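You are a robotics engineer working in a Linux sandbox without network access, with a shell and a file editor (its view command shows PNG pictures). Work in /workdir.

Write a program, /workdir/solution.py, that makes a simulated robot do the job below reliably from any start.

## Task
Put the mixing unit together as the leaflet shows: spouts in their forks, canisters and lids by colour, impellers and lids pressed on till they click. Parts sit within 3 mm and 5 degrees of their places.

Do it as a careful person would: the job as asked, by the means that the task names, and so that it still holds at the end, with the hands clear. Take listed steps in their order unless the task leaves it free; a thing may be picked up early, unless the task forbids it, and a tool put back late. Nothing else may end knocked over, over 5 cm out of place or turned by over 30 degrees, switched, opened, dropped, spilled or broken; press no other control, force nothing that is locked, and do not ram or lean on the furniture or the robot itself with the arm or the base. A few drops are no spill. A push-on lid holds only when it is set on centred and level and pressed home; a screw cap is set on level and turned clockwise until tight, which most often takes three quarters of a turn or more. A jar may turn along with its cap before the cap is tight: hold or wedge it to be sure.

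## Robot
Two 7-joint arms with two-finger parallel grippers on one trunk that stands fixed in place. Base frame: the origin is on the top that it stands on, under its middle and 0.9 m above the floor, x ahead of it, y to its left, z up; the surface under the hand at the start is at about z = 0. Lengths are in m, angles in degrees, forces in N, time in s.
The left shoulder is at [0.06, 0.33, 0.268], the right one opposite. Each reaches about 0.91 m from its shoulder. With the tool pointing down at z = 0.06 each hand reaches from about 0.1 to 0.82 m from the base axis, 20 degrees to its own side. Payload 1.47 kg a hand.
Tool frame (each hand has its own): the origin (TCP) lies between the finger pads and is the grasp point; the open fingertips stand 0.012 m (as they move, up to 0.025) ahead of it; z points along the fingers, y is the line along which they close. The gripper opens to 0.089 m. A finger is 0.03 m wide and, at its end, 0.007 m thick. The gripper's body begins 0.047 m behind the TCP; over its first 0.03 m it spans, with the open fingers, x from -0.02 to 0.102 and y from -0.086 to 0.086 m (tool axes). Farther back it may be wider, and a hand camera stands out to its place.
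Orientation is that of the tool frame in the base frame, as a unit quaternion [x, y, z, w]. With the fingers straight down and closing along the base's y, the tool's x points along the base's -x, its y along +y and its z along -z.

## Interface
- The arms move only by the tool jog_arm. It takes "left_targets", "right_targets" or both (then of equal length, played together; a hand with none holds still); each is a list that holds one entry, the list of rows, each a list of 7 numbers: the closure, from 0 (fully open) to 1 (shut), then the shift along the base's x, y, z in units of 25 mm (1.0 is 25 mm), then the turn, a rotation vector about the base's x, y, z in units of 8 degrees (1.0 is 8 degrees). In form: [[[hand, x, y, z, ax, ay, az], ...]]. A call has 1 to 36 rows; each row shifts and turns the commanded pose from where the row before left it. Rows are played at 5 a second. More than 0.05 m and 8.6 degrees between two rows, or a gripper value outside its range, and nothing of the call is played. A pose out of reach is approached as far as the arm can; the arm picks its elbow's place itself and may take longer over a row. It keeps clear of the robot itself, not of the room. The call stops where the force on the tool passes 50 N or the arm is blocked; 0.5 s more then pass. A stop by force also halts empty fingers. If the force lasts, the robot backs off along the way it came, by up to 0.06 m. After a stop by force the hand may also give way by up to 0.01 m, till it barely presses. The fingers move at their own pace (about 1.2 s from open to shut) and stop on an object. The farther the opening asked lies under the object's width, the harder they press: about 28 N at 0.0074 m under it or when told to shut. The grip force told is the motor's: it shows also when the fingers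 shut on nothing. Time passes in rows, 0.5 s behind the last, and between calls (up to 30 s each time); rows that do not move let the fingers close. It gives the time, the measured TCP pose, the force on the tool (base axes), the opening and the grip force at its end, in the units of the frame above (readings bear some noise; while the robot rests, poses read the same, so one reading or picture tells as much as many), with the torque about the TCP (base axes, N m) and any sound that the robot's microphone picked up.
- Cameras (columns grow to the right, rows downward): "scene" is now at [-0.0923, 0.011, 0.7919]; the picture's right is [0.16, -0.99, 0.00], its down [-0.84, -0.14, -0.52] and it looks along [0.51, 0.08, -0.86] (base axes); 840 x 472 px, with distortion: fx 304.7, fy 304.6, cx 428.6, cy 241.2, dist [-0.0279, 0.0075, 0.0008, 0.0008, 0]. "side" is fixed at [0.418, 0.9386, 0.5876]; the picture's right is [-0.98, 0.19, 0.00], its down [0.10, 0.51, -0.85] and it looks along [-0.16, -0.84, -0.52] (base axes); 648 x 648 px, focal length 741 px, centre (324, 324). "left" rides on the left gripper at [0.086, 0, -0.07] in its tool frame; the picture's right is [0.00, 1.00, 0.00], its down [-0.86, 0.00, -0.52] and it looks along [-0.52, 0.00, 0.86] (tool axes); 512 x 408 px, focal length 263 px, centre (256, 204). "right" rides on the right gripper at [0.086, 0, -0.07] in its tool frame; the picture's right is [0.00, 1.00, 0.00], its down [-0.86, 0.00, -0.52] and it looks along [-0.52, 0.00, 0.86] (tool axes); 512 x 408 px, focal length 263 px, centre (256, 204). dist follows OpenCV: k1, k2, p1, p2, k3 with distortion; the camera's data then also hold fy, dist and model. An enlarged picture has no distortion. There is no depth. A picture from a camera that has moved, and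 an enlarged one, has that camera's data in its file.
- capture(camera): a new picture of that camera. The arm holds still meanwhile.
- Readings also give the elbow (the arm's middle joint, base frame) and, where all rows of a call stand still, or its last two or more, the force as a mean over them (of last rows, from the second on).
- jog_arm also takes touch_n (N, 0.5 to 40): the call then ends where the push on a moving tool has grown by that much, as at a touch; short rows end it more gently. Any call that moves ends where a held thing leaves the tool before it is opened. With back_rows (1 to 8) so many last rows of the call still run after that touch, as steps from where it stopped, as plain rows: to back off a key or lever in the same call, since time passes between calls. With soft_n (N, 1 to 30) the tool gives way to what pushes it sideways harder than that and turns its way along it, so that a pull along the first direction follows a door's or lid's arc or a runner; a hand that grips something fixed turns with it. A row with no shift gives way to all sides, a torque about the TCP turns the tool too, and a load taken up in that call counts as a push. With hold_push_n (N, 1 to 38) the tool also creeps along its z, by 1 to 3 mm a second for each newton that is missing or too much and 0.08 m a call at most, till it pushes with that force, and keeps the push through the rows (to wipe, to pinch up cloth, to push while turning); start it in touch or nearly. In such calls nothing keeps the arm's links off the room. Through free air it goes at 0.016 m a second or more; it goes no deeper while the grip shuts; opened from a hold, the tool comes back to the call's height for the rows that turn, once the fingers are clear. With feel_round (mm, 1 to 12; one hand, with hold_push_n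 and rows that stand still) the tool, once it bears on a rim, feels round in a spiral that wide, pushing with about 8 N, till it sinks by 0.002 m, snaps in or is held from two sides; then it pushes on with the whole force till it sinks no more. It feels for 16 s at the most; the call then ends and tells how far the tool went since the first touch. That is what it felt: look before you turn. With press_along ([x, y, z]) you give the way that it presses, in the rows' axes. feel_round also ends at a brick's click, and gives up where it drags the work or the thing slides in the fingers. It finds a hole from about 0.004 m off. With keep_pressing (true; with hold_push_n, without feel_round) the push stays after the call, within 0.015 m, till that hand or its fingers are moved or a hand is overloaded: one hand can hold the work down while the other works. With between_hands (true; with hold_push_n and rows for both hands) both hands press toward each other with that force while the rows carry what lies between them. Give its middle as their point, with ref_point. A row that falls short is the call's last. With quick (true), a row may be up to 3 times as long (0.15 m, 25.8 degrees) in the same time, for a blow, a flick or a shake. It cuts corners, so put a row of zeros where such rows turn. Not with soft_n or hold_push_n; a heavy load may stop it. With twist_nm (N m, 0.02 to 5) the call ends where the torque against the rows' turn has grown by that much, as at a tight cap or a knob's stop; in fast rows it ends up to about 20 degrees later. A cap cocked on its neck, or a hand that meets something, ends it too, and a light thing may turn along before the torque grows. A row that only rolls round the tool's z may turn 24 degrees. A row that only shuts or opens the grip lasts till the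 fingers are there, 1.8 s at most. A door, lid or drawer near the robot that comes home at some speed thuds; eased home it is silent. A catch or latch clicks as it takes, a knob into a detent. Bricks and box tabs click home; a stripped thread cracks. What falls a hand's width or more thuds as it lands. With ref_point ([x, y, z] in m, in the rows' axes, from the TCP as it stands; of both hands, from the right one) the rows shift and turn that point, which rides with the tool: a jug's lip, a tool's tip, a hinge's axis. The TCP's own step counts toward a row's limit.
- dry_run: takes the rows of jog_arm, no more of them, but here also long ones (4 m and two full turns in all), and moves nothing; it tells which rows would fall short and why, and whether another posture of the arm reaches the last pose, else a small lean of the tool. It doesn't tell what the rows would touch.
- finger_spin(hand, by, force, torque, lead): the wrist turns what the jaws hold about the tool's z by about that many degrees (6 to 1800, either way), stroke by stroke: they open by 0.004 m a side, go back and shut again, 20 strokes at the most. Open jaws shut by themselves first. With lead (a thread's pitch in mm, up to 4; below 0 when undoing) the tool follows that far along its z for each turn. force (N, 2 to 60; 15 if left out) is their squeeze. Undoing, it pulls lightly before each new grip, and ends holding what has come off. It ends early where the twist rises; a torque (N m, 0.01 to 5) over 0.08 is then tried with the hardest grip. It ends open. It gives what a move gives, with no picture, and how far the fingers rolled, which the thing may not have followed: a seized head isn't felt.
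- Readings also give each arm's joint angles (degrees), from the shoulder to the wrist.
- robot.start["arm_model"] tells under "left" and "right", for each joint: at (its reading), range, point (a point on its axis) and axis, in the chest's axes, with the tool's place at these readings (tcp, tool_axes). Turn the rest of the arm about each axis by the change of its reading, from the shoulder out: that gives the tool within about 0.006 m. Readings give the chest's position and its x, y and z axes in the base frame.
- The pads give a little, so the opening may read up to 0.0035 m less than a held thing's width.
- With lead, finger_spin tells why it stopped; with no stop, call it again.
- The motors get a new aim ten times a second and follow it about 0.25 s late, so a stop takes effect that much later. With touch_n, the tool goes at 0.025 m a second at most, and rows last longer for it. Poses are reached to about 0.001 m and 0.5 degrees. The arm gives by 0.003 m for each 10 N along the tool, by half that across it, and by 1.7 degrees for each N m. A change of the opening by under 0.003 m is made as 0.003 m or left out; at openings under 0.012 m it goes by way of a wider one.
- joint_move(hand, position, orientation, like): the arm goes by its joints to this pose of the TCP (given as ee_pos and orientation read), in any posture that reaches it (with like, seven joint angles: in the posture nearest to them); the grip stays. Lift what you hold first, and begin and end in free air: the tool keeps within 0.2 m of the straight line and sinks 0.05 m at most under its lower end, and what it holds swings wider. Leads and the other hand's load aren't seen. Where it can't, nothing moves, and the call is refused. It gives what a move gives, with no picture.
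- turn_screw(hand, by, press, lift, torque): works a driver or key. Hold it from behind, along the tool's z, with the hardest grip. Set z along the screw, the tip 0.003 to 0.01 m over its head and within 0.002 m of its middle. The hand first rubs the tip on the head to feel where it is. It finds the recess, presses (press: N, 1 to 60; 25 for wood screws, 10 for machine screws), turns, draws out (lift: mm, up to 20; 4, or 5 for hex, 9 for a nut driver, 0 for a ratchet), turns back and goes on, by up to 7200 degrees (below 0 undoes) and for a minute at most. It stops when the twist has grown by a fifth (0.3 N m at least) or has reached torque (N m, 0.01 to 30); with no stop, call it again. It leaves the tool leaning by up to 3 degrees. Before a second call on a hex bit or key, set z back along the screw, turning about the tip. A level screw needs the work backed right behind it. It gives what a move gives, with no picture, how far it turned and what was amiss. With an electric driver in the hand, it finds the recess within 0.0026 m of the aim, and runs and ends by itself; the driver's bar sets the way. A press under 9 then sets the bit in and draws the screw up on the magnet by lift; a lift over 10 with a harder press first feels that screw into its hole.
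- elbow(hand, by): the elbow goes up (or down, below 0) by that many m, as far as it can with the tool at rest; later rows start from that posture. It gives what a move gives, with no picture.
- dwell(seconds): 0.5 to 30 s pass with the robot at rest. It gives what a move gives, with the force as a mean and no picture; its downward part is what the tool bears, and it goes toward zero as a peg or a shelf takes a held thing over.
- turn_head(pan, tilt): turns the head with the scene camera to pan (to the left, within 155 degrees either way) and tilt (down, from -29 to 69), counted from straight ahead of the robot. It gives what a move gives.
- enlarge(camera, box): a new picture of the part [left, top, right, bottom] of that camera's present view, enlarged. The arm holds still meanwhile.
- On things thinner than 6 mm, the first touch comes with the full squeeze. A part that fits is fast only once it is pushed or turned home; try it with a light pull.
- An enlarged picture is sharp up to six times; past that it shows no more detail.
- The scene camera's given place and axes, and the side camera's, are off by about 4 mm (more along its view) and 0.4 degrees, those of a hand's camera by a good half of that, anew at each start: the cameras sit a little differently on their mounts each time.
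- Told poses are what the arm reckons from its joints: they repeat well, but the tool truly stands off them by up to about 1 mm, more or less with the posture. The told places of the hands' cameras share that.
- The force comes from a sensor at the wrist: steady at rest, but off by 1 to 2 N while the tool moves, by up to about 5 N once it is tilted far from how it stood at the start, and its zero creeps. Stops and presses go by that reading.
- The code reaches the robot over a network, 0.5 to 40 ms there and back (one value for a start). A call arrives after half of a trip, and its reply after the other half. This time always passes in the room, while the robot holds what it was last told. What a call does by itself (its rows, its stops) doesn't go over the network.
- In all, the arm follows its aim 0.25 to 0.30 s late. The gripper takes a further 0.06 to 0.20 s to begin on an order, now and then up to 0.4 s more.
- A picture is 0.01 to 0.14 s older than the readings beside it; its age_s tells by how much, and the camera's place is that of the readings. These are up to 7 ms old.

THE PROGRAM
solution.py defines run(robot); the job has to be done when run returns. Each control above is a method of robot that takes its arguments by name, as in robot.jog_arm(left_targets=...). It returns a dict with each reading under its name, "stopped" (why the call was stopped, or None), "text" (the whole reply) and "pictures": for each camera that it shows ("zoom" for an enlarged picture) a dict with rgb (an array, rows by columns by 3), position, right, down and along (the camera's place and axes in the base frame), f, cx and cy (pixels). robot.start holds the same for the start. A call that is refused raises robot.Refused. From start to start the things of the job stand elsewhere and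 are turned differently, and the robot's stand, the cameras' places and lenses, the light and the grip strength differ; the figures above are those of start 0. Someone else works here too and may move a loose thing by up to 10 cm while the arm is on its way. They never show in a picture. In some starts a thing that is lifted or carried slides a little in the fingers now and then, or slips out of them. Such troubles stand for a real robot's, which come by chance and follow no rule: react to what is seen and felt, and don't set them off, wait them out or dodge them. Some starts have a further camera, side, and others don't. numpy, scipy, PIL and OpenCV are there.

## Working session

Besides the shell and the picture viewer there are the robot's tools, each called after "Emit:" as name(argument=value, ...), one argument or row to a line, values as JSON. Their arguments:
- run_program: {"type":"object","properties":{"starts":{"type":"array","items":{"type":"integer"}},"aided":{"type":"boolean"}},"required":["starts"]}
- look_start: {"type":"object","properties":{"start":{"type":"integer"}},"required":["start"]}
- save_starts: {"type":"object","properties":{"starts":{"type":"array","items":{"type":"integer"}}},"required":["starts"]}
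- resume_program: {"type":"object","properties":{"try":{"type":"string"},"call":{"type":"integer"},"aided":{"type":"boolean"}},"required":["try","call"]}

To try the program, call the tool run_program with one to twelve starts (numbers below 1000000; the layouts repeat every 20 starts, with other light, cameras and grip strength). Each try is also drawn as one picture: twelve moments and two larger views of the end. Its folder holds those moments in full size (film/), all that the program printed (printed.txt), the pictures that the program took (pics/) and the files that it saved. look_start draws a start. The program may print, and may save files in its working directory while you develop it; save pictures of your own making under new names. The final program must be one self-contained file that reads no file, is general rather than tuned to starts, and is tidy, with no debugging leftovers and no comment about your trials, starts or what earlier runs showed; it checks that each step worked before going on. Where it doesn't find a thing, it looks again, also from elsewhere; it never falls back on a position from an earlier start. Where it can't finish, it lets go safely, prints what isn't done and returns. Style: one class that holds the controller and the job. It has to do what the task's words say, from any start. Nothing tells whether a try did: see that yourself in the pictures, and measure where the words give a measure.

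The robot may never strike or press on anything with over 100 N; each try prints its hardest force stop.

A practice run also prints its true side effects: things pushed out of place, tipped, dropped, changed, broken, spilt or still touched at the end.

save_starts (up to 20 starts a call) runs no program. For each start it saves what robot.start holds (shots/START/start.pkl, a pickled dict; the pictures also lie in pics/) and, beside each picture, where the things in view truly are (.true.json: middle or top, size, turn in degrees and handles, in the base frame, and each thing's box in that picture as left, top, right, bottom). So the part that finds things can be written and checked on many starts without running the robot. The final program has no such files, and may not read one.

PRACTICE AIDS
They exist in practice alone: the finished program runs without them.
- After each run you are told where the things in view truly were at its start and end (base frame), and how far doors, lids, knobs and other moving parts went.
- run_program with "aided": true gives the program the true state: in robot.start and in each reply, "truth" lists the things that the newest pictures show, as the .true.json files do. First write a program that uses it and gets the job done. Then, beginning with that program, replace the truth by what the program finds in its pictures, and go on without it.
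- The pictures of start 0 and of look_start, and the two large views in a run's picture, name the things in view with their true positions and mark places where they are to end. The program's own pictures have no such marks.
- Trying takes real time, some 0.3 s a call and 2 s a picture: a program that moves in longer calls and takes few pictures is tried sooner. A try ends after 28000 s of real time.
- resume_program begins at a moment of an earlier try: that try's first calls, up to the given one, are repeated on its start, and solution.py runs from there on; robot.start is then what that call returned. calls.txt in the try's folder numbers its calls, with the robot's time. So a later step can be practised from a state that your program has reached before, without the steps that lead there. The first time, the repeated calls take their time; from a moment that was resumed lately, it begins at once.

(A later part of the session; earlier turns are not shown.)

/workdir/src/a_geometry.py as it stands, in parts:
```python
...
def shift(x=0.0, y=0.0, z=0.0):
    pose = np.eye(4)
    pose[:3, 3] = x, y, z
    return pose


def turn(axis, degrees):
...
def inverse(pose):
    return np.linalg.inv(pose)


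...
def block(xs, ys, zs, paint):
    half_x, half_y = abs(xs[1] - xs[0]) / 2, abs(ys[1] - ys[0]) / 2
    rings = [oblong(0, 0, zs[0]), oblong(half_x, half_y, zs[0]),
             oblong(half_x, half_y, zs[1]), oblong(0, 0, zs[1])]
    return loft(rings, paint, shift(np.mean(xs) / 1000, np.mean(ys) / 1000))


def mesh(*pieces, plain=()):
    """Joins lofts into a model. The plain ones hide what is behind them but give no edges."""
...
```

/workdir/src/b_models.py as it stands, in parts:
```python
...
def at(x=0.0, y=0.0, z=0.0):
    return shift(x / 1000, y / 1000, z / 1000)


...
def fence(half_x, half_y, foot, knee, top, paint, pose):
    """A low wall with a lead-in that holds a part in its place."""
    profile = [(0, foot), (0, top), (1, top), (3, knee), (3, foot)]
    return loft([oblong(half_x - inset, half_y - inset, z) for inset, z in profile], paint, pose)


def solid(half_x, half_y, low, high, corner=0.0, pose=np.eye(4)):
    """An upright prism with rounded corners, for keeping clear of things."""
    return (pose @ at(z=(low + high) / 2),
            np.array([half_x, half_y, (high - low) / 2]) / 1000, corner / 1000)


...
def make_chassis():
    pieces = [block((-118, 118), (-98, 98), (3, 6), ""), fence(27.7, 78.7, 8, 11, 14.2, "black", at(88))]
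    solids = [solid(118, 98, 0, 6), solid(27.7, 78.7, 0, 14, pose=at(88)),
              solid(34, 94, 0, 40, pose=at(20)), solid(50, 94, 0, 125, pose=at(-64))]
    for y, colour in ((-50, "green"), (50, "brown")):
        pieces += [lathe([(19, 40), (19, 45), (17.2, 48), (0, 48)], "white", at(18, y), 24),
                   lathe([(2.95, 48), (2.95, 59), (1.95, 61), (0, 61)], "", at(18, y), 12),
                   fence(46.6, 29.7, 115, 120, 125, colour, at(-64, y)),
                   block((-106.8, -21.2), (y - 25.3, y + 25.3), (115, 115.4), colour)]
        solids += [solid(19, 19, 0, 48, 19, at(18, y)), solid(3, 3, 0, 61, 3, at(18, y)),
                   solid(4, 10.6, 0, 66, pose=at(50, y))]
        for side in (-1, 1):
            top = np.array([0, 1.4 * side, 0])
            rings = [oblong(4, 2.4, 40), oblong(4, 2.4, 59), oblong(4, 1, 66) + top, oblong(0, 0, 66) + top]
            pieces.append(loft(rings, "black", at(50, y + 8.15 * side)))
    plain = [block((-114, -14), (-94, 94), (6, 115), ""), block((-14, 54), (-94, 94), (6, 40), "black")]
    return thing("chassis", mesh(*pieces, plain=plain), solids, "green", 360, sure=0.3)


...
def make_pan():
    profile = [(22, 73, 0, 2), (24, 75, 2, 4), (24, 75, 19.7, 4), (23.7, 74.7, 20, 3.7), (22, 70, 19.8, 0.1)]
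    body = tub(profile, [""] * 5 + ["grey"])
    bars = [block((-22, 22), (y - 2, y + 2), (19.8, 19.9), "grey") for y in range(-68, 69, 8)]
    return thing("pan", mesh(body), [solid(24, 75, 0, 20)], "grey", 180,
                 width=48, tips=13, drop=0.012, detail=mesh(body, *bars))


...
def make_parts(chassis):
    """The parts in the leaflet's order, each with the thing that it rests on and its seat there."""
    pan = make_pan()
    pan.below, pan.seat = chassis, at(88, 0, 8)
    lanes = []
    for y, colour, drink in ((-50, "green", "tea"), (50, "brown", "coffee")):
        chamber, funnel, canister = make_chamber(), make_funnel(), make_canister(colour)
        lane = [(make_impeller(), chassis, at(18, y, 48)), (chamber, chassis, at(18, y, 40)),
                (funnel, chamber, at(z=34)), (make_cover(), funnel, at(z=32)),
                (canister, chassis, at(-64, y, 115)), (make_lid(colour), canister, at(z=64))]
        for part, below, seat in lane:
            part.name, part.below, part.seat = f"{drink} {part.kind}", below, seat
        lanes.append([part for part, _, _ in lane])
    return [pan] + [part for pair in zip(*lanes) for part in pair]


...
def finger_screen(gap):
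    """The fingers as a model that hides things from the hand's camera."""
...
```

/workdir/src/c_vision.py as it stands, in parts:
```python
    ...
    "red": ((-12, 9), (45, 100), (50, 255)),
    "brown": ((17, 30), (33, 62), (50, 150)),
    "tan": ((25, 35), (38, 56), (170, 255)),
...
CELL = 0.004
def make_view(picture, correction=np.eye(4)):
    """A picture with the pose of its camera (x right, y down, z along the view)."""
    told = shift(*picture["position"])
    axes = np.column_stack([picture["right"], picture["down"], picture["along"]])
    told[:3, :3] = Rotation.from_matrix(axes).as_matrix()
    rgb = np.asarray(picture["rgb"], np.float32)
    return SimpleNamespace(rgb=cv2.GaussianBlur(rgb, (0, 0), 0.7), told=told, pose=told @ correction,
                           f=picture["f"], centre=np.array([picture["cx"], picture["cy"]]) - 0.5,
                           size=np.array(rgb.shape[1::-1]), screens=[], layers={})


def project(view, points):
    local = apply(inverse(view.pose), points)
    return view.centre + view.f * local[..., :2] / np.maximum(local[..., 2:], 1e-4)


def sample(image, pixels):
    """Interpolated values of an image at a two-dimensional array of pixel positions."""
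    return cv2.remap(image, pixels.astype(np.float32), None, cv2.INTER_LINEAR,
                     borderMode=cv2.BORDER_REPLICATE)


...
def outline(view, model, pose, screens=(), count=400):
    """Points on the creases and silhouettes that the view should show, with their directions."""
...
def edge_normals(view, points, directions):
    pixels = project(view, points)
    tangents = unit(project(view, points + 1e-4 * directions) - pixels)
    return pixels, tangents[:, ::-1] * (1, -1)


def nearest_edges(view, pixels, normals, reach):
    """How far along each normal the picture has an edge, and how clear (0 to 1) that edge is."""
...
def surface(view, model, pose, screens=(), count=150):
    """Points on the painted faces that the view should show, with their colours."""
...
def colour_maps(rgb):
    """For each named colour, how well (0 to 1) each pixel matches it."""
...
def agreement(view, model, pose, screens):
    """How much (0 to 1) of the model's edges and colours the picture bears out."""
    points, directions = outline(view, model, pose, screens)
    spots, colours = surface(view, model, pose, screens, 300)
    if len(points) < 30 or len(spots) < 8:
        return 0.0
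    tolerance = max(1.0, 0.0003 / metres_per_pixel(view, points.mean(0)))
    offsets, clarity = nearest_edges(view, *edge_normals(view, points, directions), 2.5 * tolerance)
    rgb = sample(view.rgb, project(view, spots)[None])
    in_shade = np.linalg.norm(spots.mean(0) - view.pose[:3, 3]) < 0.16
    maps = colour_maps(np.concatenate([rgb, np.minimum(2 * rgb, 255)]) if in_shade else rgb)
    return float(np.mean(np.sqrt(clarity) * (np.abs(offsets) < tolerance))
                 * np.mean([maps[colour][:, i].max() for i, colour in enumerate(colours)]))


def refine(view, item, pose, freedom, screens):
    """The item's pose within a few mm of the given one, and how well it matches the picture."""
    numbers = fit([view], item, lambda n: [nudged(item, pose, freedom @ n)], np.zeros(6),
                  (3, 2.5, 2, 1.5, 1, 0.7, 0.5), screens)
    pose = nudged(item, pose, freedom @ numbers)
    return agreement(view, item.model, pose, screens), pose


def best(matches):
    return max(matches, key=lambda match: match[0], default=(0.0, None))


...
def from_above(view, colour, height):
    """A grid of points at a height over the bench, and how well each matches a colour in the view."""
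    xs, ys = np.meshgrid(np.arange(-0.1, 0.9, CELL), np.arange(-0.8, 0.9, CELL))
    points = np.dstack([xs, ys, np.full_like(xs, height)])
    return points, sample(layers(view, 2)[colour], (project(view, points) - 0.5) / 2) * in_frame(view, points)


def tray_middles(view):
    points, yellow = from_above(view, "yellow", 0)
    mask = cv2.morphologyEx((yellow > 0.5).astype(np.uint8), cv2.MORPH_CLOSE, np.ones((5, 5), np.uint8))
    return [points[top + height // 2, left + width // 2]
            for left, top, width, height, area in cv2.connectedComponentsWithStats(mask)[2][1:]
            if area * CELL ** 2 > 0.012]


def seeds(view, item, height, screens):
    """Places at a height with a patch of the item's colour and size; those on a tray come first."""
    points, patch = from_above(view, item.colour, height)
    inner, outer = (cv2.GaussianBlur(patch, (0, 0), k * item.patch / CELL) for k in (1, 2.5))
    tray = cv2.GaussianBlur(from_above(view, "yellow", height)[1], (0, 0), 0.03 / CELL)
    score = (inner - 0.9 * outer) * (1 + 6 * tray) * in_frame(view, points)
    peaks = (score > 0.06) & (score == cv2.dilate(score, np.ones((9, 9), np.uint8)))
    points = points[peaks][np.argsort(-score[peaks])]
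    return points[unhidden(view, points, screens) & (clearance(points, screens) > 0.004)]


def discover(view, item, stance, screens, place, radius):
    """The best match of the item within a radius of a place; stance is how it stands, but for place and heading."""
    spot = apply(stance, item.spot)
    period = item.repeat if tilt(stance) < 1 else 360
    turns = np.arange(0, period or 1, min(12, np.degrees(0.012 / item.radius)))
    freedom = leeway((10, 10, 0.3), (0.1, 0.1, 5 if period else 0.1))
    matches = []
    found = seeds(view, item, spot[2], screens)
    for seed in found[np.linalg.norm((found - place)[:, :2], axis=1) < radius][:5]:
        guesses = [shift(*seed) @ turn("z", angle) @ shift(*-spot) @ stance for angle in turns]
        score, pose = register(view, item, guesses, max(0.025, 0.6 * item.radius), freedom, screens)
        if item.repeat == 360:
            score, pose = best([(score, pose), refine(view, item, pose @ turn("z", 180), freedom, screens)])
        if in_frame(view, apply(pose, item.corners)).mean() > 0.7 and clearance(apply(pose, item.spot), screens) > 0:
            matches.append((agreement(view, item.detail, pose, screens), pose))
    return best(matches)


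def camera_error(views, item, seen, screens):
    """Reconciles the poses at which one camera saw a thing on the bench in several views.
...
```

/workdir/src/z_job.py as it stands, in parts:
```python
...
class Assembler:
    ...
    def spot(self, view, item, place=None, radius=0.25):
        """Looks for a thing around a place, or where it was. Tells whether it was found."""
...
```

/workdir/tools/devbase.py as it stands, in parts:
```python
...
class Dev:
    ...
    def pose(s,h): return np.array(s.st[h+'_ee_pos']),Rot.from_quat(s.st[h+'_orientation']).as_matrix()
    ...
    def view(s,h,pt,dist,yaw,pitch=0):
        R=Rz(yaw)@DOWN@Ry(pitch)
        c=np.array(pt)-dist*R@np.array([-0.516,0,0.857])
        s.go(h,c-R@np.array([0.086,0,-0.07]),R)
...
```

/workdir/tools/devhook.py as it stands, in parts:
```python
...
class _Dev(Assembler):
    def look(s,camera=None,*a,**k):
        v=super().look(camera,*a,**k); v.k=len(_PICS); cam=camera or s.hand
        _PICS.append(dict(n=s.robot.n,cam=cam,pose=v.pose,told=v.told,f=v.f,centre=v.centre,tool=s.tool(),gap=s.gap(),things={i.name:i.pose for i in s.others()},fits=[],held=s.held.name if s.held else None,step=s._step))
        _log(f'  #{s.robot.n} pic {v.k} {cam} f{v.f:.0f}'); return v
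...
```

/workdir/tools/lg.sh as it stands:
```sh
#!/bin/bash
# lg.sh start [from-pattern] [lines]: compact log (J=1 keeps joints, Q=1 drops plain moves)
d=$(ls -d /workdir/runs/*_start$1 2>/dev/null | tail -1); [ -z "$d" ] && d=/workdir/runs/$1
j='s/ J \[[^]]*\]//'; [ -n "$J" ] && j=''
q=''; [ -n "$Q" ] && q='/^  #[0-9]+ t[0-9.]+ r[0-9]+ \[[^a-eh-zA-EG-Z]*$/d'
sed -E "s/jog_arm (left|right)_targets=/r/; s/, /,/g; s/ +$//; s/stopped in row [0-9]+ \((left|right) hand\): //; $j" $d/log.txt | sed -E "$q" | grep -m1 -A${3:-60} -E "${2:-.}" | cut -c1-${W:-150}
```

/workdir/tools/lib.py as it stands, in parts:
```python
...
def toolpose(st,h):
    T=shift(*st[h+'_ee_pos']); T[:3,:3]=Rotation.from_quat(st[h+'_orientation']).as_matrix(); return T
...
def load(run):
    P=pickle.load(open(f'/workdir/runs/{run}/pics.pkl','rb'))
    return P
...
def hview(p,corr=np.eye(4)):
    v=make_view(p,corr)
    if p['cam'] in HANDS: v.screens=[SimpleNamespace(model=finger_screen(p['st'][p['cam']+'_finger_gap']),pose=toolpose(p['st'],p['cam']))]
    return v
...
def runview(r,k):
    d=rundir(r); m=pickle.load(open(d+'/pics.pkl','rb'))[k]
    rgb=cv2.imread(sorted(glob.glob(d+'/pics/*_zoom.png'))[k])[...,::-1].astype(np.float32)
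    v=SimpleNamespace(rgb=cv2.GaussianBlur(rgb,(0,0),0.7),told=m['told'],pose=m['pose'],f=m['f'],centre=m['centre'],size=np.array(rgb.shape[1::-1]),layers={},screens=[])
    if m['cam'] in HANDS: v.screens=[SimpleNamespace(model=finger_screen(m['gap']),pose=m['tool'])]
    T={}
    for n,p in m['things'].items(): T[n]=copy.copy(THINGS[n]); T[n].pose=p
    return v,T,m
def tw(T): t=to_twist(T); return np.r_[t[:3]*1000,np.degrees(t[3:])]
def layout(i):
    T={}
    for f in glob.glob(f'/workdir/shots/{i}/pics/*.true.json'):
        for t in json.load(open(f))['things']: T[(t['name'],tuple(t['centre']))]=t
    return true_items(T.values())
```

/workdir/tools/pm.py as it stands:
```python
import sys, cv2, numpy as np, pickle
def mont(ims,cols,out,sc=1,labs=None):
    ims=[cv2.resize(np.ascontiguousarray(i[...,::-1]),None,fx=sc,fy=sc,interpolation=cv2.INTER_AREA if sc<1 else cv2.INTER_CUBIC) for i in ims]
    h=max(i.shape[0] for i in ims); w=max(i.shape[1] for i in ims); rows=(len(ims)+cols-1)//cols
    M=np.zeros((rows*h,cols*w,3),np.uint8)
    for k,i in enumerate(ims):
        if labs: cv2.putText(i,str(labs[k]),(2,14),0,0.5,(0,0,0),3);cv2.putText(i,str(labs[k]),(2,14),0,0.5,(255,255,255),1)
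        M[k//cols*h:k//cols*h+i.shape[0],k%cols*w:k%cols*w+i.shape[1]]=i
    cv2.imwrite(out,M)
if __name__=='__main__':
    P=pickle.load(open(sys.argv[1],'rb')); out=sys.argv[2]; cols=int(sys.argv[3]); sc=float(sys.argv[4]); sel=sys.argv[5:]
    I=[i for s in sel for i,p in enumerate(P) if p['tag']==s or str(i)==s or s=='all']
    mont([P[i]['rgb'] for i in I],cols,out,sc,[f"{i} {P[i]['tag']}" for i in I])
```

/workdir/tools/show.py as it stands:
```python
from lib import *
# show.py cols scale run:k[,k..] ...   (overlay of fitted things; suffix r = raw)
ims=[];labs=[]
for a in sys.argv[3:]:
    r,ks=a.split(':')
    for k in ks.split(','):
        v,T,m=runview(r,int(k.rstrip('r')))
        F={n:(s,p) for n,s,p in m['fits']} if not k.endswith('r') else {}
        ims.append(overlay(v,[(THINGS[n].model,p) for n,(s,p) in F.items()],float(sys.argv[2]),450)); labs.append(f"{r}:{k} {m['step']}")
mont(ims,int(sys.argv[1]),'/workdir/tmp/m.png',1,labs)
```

View /workdir/tmp/m.png

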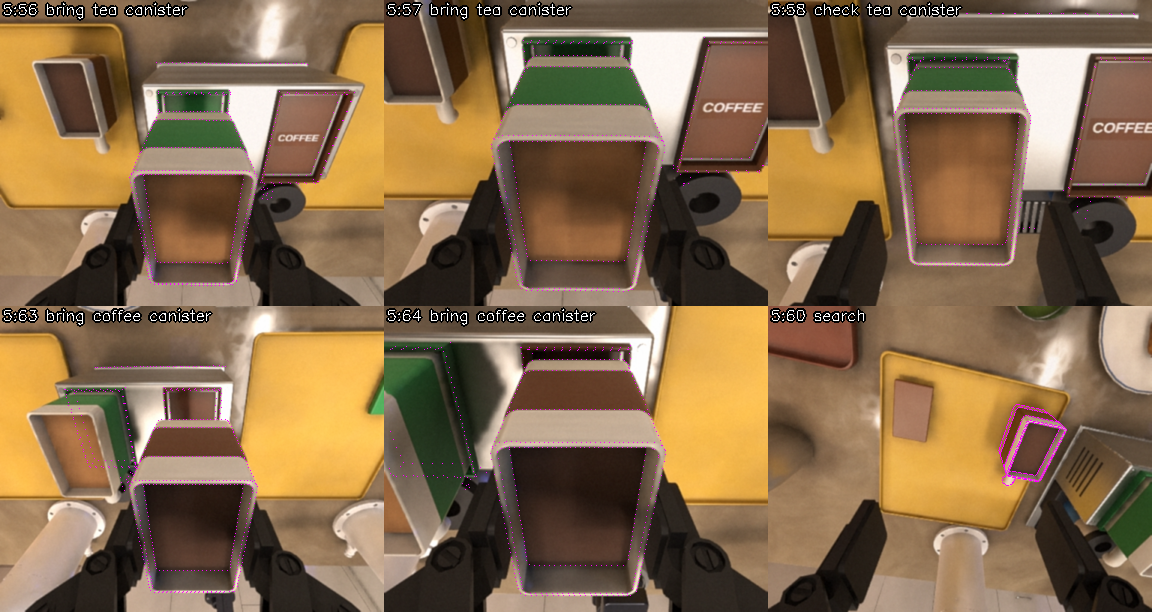

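```bash
cd /workdir/tools; python show.py 3 0.75 5:8 16:8 0:8; cat > t2.py <<'EOF'
from lib import *
for r in (5,16,0):
    v,T,m=runview(r,8); it=THINGS['coffee canister']; scr=list(T.values())
    print(r,it.spot,it.patch,seeds(v,it,it.spot[2]+.004,scr)[:8].tolist())
EOF
python t2.py | sed -E 's/([0-9]\.[0-9]{3})[0-9]+/\1/g'; grep -A5 "pic 8 " ../runs/019_start{0,16}/log.txt | grep disc | cut -c20-120
```

```text
5 [0.   0.   0.05] 0.024 [[0.460, 0.388, 0.056], [0.156, 0.444, 0.056], [0.164, 0.028, 0.056], [0.428, 0.520, 0.056], [0.172, 0.252, 0.056], [0.288, 0.600, 0.056], [0.348, 0.292, 0.056], [0.016, 0.112, 0.056]]
16 [0.   0.   0.05] 0.024 [[0.456, 0.480, 0.056], [0.420, 0.576, 0.056], [0.368, 0.512, 0.056], [0.296, 0.664, 0.056], [0.368, 0.664, 0.056], [0.348, 0.344, 0.056], [0.188, 0.308, 0.056], [0.432, 0.308, 0.056]]
0 [0.   0.   0.05] 0.024 [[0.368, 0.304, 0.056], [0.336, 0.448, 0.056], [0.428, 0.556, 0.056]]
log.txt-    disc pan 0.64 (193.8,358.3,4.0 h0.2 t0.0) 1.6s
log.txt-    disc tea canister 0.57 (280.8,368.0,4.0 h-7.5 t0.0) 3.6s
log.txt-    disc coffee canister 0.55 (354.8,290.2,4.0 h179.9 t0.0) 2.2s
log.txt-    disc coffee lid 0.34 (317.6,455.9,4.0 h167.4 t0.0) 0.6s
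/log.txt-    disc pan 0.84 (185.3,433.7,4.0 h-0.4 t0.0) 1.6s
/log.txt-    disc tea canister 0.77 (355.9,430.7,4.0 h179.9 t0.0) 3.3s
/log.txt-    disc coffee lid 0.61 (356.2,519.0,4.0 h-0.2 t0.0) 1.4s
```

View /workdir/tmp/m.png

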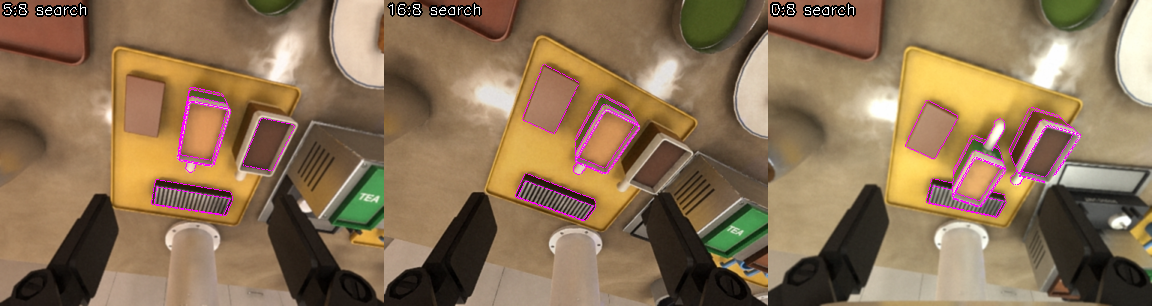

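```bash
cd /workdir/tools; cat col3.py | head -30; cat > t3.py <<'EOF'
from lib import *
def hsv(v,pts):
    rgb=sample(v.rgb,project(v,pts)[None]); h=cv2.cvtColor(rgb,cv2.COLOR_RGB2HSV)[0]; h[:,1]*=100*h[:,2]/(h[:,2]+20); return np.median(h,0).round().astype(int).tolist()
for i in range(20):
    st=pickle.load(open(f'/workdir/shots/{i}/start.pkl','rb')); items=layout(i); p=st['pictures']['left']; v=make_view(p)
    v.screens=[SimpleNamespace(model=finger_screen(0.089),pose=toolpose(st,'left'))]
    out=[]
    for it in items:
        if it.name in('brown canister lid','brown coffee canister'):
            sp,cs=surface(v,it.model,it.pose,[o for o in items if o is not it],300)
            for c in ('brown','white'):
                if (cs==c).sum()>10: out.append((it.kind[:3]+c[0],hsv(v,sp[cs==c])))
    h=cv2.cvtColor(v.rgb,cv2.COLOR_RGB2HSV); h[...,1]*=100*h[...,2]/(h[...,2]+20)
    y=colour_maps(v.rgb)['yellow']>0.5
    b=(h[...,0]>15)&(h[...,0]<42)&(h[...,1]>15)&(h[...,1]<48)&(h[...,2]>70)
    print(i,'tray',np.median(h[y],0).round().astype(int).tolist(),'bench',np.median(h[b],0).round().astype(int).tolist(),*[f'{a}{b}' for a,b in sorted(out)])
EOF
python t3.py | tr -d ,
```

```text
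from lib import *
def feat(rgb):
    hsv=cv2.cvtColor(rgb[None].astype(np.float32),cv2.COLOR_RGB2HSV)[0]
    sat=(rgb.max(1)-rgb.min(1))/(rgb.max(1)+20)
    return np.c_[wrap(hsv[:,0]-120)+120,sat*100,hsv[:,2]]
S={}
for s in (20,22,26,29,31,33,39):
    P=load(f'006_start{s}')
    items=true_items(alltruth(P,2))
    for k in (1,6):
        v=hview(P[k])
        for it in items:
            if it.kind!='canister': continue
            scr=[(o.model,o.pose) for o in items if o is not it]
            pose,(e,c)=register(v,it,[it.pose],0.02,leeway([10,10,0.01],[0.01,0.01,1]),scr)
            rgb=sample(v.rgb,project(v,apply(pose,[[0,0,0.0574]]))[None])[0]
            S.setdefault(it.name,[]).append(feat(rgb)[0].round())
for k,v in S.items(): print(k,np.array(v).T)
# clutter distances
for i in range(20):
    T={}
    for f in glob.glob(f'/workdir/shots/{i}/pics/*.true.json'):
        for t in json.load(open(f))['things']: T[(t['name'],tuple(t['centre']))]=t
    its=true_items(T.values())
    out=[]
    for t in T.values():
        if t['name'] in KIND or t['foot_top_z'][1]<0.04 or t['foot_top_z'][0]<-0.01: continue
        Pz=shift(*t['centre'])@turn('z',t['yaw'])
        d,it=min(((np.linalg.norm(np.maximum(np.abs(apply(inverse(Pz),it.pose[:3,3])[:2])-np.array(t['size'][:2])/2,0)),it) for it in its if it.kind!='chassis'),key=lambda a:a[0])
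        if d<0.12: out.append(f"{t['name'][-8:]} h{t['foot_top_z'][1]:.2f} {it.kind} {d*1000:.0f}")
0 tray [42 59 190] bench [37 27 146] canb[23 33 99] canw[47 9 190] lidb[23 45 140]
1 tray [41 58 189] bench [33 25 129] canb[22 35 78] canw[39 15 163] lidb[22 46 140]
2 tray [41 56 178] bench [30 23 134] canb[18 30 91] canw[35 8 192] lidb[21 42 158]
3 tray [39 59 193] bench [28 27 144] canb[20 36 100] canw[34 15 207] lidb[21 52 132]
4 tray [40 55 195] bench [29 24 138] canb[16 30 92] canw[31 7 192] lidb[19 45 139]
5 tray [37 61 171] bench [28 27 153] canb[20 41 103] canw[27 19 168]
6 tray [43 57 254] bench [27 29 186] canb[20 41 135] canw[43 12 246] lidb[21 52 200]
7 tray [42 54 197] bench [31 24 140] canb[19 30 86] canw[42 6 189] lidb[20 41 145]
8 tray [41 55 220] bench [32 24 145] canb[17 28 86] canw[35 5 195] lidb[20 38 171]
9 tray [38 61 190] bench [29 25 142] canb[19 37 83] canw[31 16 176] lidb[20 51 123]
10 tray [41 58 211] bench [34 29 161] canb[22 35 112] canw[40 26 194] lidb[23 47 165]
11 tray [41 56 209] bench [30 24 139] canb[18 29 83] canw[35 8 187] lidb[20 40 145]
12 tray [40 60 200] bench [32 26 157] canb[22 37 101] canw[39 18 206] lidb[22 47 156]
13 tray [39 57 224] bench [28 26 173] canb[18 35 130] canw[35 6 240]
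14 tray [40 58 212] bench [28 27 146] canb[19 35 92] canw[31 14 186] lidb[19 43 146]
15 tray [42 56 165] bench [32 24 133] canb[21 31 81] canw[45 8 169] lidb[21 43 134]
16 tray [38 62 202] bench [30 27 161] canb[20 40 100] canw[35 21 203] lidb[21 50 146]
17 tray [40 58 179] bench [28 24 121] canb[19 34 75] canw[33 15 166] lidb[20 47 116]
18 tray [37 61 190] bench [26 26 124] canb[18 39 107] canw[28 16 213] lidb[19 50 134]
19 tray [42 57 213] bench [30 25 154] canb[22 33 94] canw[41 11 201] lidb[22 46 146]
```

```bash
cd /workdir; J=1 W=330 tools/lg.sh 0 "MOUNT PAN" 40; grep -E "corr|chassis 0" runs/019_start0/log.txt
```

```text
MOUNT PAN left
 take pan left
 plan pan left
    pick left (193.6,413.2,44.9 h-89.9 t24.0) polar [   0.23   54.02 -143.87]
  #32 t83.5 r17 [193.4,441.4,109.4] F [-0.3,0.1,0.4] g 0.0601 J [3,-68,-66,165,-37,80,-106]
  #33 pic 9 left f428
    reg pan 0.81 d [1.4 1.2 1.4 -0.1 -0.0 -0.2]
  #34 t87.3 r15 touch_n=5 [195.0,414.2,45.3] F [-0.1,-0.3,0.2] g 0.0601 J [5,-61,-79,172,-49,67,-105]
  #35 pic 10 left f301
    reg pan 0.85 d [0.3 -0.0 0.2 -0.4 -0.0 0.0]
  #36 t89.4 r1 [195.1,414.2,45.5] F [-0.2,-0.1,0.8] g 0.0481 J [5,-61,-79,172,-49,67,-105]
  #37 t90.4 r2 [195.2,430.4,95.3] F [0.0,0.2,-0.4] g 0.0481 J [3,-68,-68,168,-39,78,-106]
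 !! relay needed
  #38 pic 11 left f269
END mounted 0 sim 90.4 real 137 cpu 29
    disc chassis 0.73 (223.1,119.2,0.1 h10.3 t0.0) 2.6s
    reg chassis 0.46 d [0.2 -9.4 0.0 -0.0 -0.0 0.2]
    reg chassis 0.44 d [-5.3 2.9 0.1 0.0 0.0 -0.1]
    reg chassis 0.32 d [2.1 3.3 0.1 -0.0 0.0 -0.1]
    corr [0.9 -2.4 1.8 0.0 0.2 0.1] chassis (222.0,113.1,0.2 h10.4 t0.0)
    reg chassis 0.46 d [-2.7 0.7 -0.1 0.0 -0.0 0.1]
    reg chassis 0.35 d [2.2 -5.2 -0.2 -0.0 -0.0 -0.0]
    reg chassis 0.42 d [3.4 3.5 -0.1 -0.0 0.0 -0.3]
    corr [-2.1 3.8 -1.4 0.2 -0.1 0.0] chassis (222.1,112.5,-0.1 h10.5 t0.1)
```

```bash
cd /workdir && python - <<'EOF'
p='src/b_models.py'; s=open(p).read()
s=s.replace("at(-64, y, 115))","at(-64, y, 116))")
s=s.replace("fence(46.6, 29.7, 115, 120, 125,","fence(46.6, 29.7, 116, 121, 126,").replace("(115, 115.4)","(116, 116.3)").replace("(6, 115)","(6, 116)").replace("solid(50, 94, 0, 125,","solid(50, 94, 0, 126,")
open(p,'w').write(s)
EOF
cat > tools/t4.py <<'EOF'
# refit chassis dimensions with calibrated views (true chassis pose known)
from lib import *
def build(q):
    pieces = [block((-q['px'], q['px']), (-q['py'], q['py']), (3, q['pz']), ""), fence(q['fx'], q['fy'], 8, q['fk'], q['ft'], "black", at(88))]
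    for y, colour in ((-50, "green"), (50, "brown")):
        pieces += [fence(q['bx'], q['by'], q['b0'], q['bk'], q['bt'], colour, at(-64, y))]
    plain = [block((-114, -14), (-94, 94), (6, q['b0']), ""), block((-14, 54), (-94, 94), (6, 40), "black")]
    return mesh(*pieces, plain=plain)
base=dict(px=118,py=98,pz=6,fx=27.7,fy=78.7,fk=11,ft=14.2,bx=46.6,by=29.7,b0=116,bk=121,bt=126)
V=[]
for r in ('019_start5','019_start16','019_start0'):
  for ks in ((1,2,3),(5,6,7)):
    vs=[runview(r,k) for k in ks]; V.append(([v for v,_,_ in vs],[m['fits'][-1][2] for _,_,m in vs]))
C=make_chassis()
def ev(q):
    it=copy.copy(C); it.model=build(q); out=[]
    for vs,seen in V:
        s,c,p=camera_error(vs,it,seen,[]); sc=[]
        for v in vs:
            P=v.pose@inverse(v.pose@c)@p; pts,d=outline(v,it.model,P,[]); o,cl=nearest_edges(v,*edge_normals(v,pts,d),2.5); sc.append(np.mean(np.sqrt(cl)*np.exp(-o**2)))
        out.append(np.mean(sc))
    return round(np.mean(out),4)
print(ev(base))
for ch in [dict(b0=115,bk=120,bt=125),dict(bt=125),dict(bt=127),dict(pz=8),dict(pz=7),dict(ft=15),dict(ft=16,fk=12),dict(bx=46.2,by=29.3),dict(bx=47,by=30),dict(bk=120),dict(bk=122)]: print(ch,ev({**base,**ch}))
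EOF
cd tools; OMP_NUM_THREADS=1 python t4.py
```

```text
0.5984
{'b0': 115, 'bk': 120, 'bt': 125} 0.6095
{'bt': 125} 0.6042
{'bt': 127} 0.5795
{'pz': 8} 0.5904
{'pz': 7} 0.6003
{'ft': 15} 0.6061
{'ft': 16, 'fk': 12} 0.597
{'bx': 46.2, 'by': 29.3} 0.5719
{'bx': 47, 'by': 30} 0.5928
{'bk': 120} 0.5994
{'bk': 122} 0.5945
```

```bash
cd /workdir && python - <<'EOF'
p='src/b_models.py'; s=open(p).read()
s=s.replace("at(-64, y, 116))","at(-64, y, 115.7))")
s=s.replace("fence(46.6, 29.7, 116, 121, 126,","fence(46.6, 29.7, 115, 120, 125.2,").replace("(116, 116.3)","(115, 115.6)").replace("(6, 116)","(6, 115)").replace("8, 11, 14.2,","8, 11, 14.8,").replace("(3, 6), \"\")","(3, 6.3), \"\")")
s=s.replace("drop=0.012","drop=0.013")
open(p,'w').write(s)

p='src/c_vision.py'; s=open(p).read()
s=s.replace('"brown": ((17, 30), (33, 62), (50, 150))','"brown": ((14, 23), (28, 62), (40, 200))')
s=s.replace("screens=[], layers={})","screens=[], layers={}, dim=0.0)")
s=s.replace('''    if len(points) < 30 or len(spots) < 8:
        return 0.0
''','''    if len(points) < 30:
        return 0.0
''')
a=s.index("    rgb = sample(view.rgb, project(view, spots)[None])"); b=s.index("def refine(")
s=s[:a]+'''    edges = float(np.mean(np.sqrt(clarity) * (np.abs(offsets) < tolerance)))
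    if len(spots) < 8:
        return edges * view.dim
    rgb = sample(view.rgb, project(view, spots)[None])
    in_shade = np.linalg.norm(spots.mean(0) - view.pose[:3, 3]) < 0.16
    maps = colour_maps(np.concatenate([rgb, np.minimum(2 * rgb, 255)]) if in_shade else rgb)
    return edges * max(view.dim, np.mean([maps[colour][:, i].max() for i, colour in enumerate(colours)]))


'''+s[b:]
a=s.index("def tray_middles("); b=s.index("def seeds(")
s=s[:a]+'''def find_trays(view):
    """The yellow trays in the view, as things with a pose and a solid for the room over them."""
    points, yellow = from_above(view, "yellow", 0.008)
    mask = cv2.morphologyEx((yellow > 0.5).astype(np.uint8), cv2.MORPH_CLOSE, np.ones((5, 5), np.uint8))
    trays = []
    for contour in cv2.findContours(mask, cv2.RETR_EXTERNAL, cv2.CHAIN_APPROX_SIMPLE)[0]:
        middle, size, angle = cv2.minAreaRect(contour)
        if min(size) * CELL > 0.15 and cv2.contourArea(contour) > 0.4 * np.prod(size):
            pose = shift(*points[0, 0, :2] + CELL * np.array(middle)) @ turn("z", angle)
            trays.append(SimpleNamespace(pose=pose, solids=[solid(*500 * CELL * np.array(size), -500, 500)]))
    return trays


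'''+s[b:]
s=s.replace("< radius][:5]:","< radius][:8]:")
s=s.replace('''            matches.append((agreement(view, item.detail, pose, screens), pose))
''','''            matches.append((agreement(view, item.detail, pose, screens), pose))
        if best(matches)[0] > item.sure + 0.2:
            break
''')
open(p,'w').write(s)
EOF
cat tools/det.py | head -40; cat > tools/t5.py <<'EOF'
from lib import *
for r in ('019_start5','019_start16','019_start0'):
    v,T,m=runview(r,0); print([(tw(t.pose)[[0,1,5]].round().tolist(),(t.solids[0][1][:2]*2000).round().tolist()) for t in find_trays(v)])
    v,T,m=runview(r,8); scr=list(T.values())
    for n in ('pan','tea canister','coffee canister','coffee lid'):
        it=copy.copy(THINGS[n]); t=time.time(); s,p=discover(v,it,at(z=4),scr,np.array([.28,.38,0]),0.25); print(n,round(s,2),tw(p)[[0,1,5]].round(),round(time.time()-t,1)); it.pose=p; scr.append(it)
for s in (20,22,23,26,29,31,33,39):
    try: P=load(f'006_start{s}')
    except Exception: continue
    for k in (0,1): print(s,k,[(tw(t.pose)[[0,1,5]].round().tolist(),(t.solids[0][1][:2]*2000).round().tolist()) for t in find_trays(hview(P[k]))])
for i in range(20):
    T={}
    for f in glob.glob(f'/workdir/shots/{i}/pics/*.true.json'):
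        for t in json.load(open(f))['things']:
            if 'yellow' in t['name']: T[t['name']]=(t['centre'][:2],t['yaw'])
    print(i,list(T.values()),end='; ')
EOF
cd tools; OMP_NUM_THREADS=1 python t5.py
```

```text
from lib import *
R={}
for s in (20,22,26,29,31,33,39):
    P=load(f'006_start{s}')
    items=true_items(alltruth(P))
    for k in map(int,sys.argv[2:]):
        v=hview(P[k]); v.screens.append(make_robot_base())
        for it in items:
            if it.kind not in sys.argv[1]: continue
            t=time.time()
            scr=[o for o in items if o is not it and (o.kind in('chassis','canister') or o.name==it.name)]
            sc,pose=discover(v,it,shift(z=it.pose[2,3]),scr,(0.3,0,0),1); t=time.time()-t
            r=R.setdefault(it.name,dict(good=[],bad=[],miss=[],t=[])); r['t'].append(t)
            ok=pose is not None and distance(pose,it.pose)<(0.025 if k<2 else 0.007) and (not it.repeat or abs(wrap(heading(pose)-heading(it.pose),it.repeat))<5)
            if pose is not None: r['good' if ok else 'bad'].append((sc,s,k,round(distance(pose,it.pose)*1000)))
            if not ok and in_frame(v,apply(it.pose,it.corners)).all(): r['miss'].append((s,k))
for n,r in R.items():
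    f=lambda L:' '.join(f'{a:.2f}@{s},{k},{q}' for a,s,k,q in L)
    print(n,len(r['good']),'t',np.mean(r['t']).round(2),'miss',r['miss'])
    print('   good',f(sorted(r['good'])[:4]),'   bad',f(sorted(r['bad'])[::-1][:4]))
[([274.0, 372.0, 90.0], [272.0, 300.0]), ([276.0, -172.0, 90.0], [272.0, 304.0])]Traceback (most recent call last):
  File "/workdir/tools/t5.py", line 6, in <module>
    it=copy.copy(THINGS[n]); t=time.time(); s,p=discover(v,it,at(z=4),scr,np.array([.28,.38,0]),0.25); print(n,round(s,2),tw(p)[[0,1,5]].round(),round(time.time()-t,1)); it.pose=p; scr.append(it)
                                                ~~~~~~~~^^^^^^^^^^^^^^^^^^^^^^^^^^^^^^^^^^^^^^^^^^^^^
  File "/workdir/src/c_vision.py", line 294, in discover
    score, pose = register(view, item, guesses, max(0.025, 0.6 * item.radius), freedom, screens)
                  ~~~~~~~~^^^^^^^^^^^^^^^^^^^^^^^^^^^^^^^^^^^^^^^^^^^^^^^^^^^^^^^^^^^^^^^^^^^^^^
  File "/workdir/src/c_vision.py", line 243, in register
    return register(view, item, guesses, 0.011, freedom, screens)
  File "/workdir/src/c_vision.py", line 244, in register
    return refine(view, item, pose, freedom, screens)
  File "/workdir/src/c_vision.py", line 230, in refine
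    return agreement(view, item.model, pose, screens), pose
           ~~~~~~~~~^^^^^^^^^^^^^^^^^^^^^^^^^^^^^^^^^
  File "/workdir/src/c_vision.py", line 222, in agreement
    return edges * max(view.dim, np.mean([maps[colour][:, i].max() for i, colour in enumerate(colours)]))
                       ^^^^^^^^
AttributeError: 'types.SimpleNamespace' object has no attribute 'dim'
```

```bash
cd /workdir/tools; sed -i "s/layers={},screens=\[\])/layers={},screens=[],dim=m.get('dim',0))/" lib.py; sed -i "s/fits=\[\],held/fits=[],dim=v.dim,held/" devhook.py; OMP_NUM_THREADS=1 python t5.py | sed 's/\.0//g'; OMP_NUM_THREADS=1 python det.py canister,lid,pan 2 6;  OMP_NUM_THREADS=1 python det.py chassis 0 1
```

```text
[([274, 372, 90], [272, 300]), ([276, -172, 90], [272, 304])]
pan 0.81 [195. 360.  -0.] 0.3
tea canister 0.62 [ 356.  379. -180.] 3.2
coffee canister 0.66 [ 356.  292. -180.] 1.1
coffee lid 0.86 [357. 468.   0.] 0.2
[([282, 436, 90], [272, 300]), ([280, -112, 90], [272, 304])]
pan 0.84 [185. 434.  -0.] 0.3
tea canister 0.77 [356. 431. 180.] 0.5
coffee canister 0.6 [356. 343. 180.] 1.4
coffee lid 0.88 [356. 519.  -0.] 0.2
[([284, 390, 90], [276, 304]), ([280, -156, 90], [272, 304])]
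pan 0.64 [194. 358.   0.] 1.6
tea canister 0.57 [281. 368.  -8.] 2.1
coffee canister 0.46 [355. 290. 180.] 1.4
coffee lid 0.55 [318. 456. 167.] 0.4
20 0 [([282, -158, 0], [300, 268])]
20 1 []
22 0 [([336, -204, 90], [272, 304])]
22 1 [([338, 338, 90], [276, 308])]
23 0 [([316, -58, 90], [268, 296])]
23 1 []
26 0 [([288, -206, 90], [268, 296])]
26 1 [([290, 334, 90], [268, 300])]
29 0 [([338, -160, 90], [272, 308])]
29 1 [([346, 390, 90], [276, 308])]
31 0 [([330, -212, 90], [272, 300])]
31 1 [([324, 324, 90], [264, 296])]
33 0 [([278, -214, 90], [268, 300])]
33 1 [([280, 322, 90], [268, 296])]
39 0 [([278, -214, 90], [268, 300])]
39 1 [([274, 328, 0], [300, 272])]
0 []; 1 [([0.33, -0.21], -90)]; 2 [([0.33, -0.21], -90)]; 3 [([0.33, -06], -90)]; 4 [([0.28, -0.16], -90)]; 5 []; 6 [([0.28, -0.21], -90)]; 7 [([0.28, -0.16], -90)]; 8 []; 9 [([0.33, -0.16], -90)]; 10 []; 11 [([0.33, -0.21], -90)]; 12 [([0.28, -0.16], -90)]; 13 []; 14 [([0.33, -0.21], -90)]; 15 [([0.33, -0.21], -90)]; 16 []; 17 [([0.33, -0.16], -90)]; 18 []; 19 [([0.28, -0.21], -90)]; mixer drip pan 6 t 0.82 miss [(31, 6)]
   good 0.25@20,6,2 0.44@39,6,3 0.56@26,6,6 0.65@29,6,3    bad 0.28@39,2,728 0.22@26,2,732 0.19@29,2,594 0.19@22,2,675
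green tea canister 7 t 0.83 miss []
   good 0.64@29,6,6 0.64@26,6,2 0.69@20,6,3 0.75@33,6,3    bad 0.09@33,2,591 0.08@29,2,595 0.07@39,2,434 0.05@26,2,432
brown coffee canister 7 t 0.53 miss []
   good 0.64@29,6,4 0.71@20,6,2 0.73@39,6,3 0.74@33,6,3    bad 0.10@29,2,543 0.09@39,2,581 0.03@22,2,441 0.03@33,2,586
green canister lid 7 t 0.09 miss []
   good 0.57@39,2,3 0.71@33,2,4 0.91@26,2,2 0.94@22,2,2    bad 
brown canister lid 6 t 0.19 miss [(31, 6)]
   good 0.66@22,6,3 0.72@29,6,4 0.77@39,6,2 0.79@26,6,4    bad 0.81@31,6,10 0.46@26,2,825 0.20@22,2,815 0.02@20,2,721
mixer chassis 14 t 0.75 miss []
   good 0.48@31,1,5 0.51@26,0,8 0.53@31,0,4 0.55@29,0,11    bad 
```

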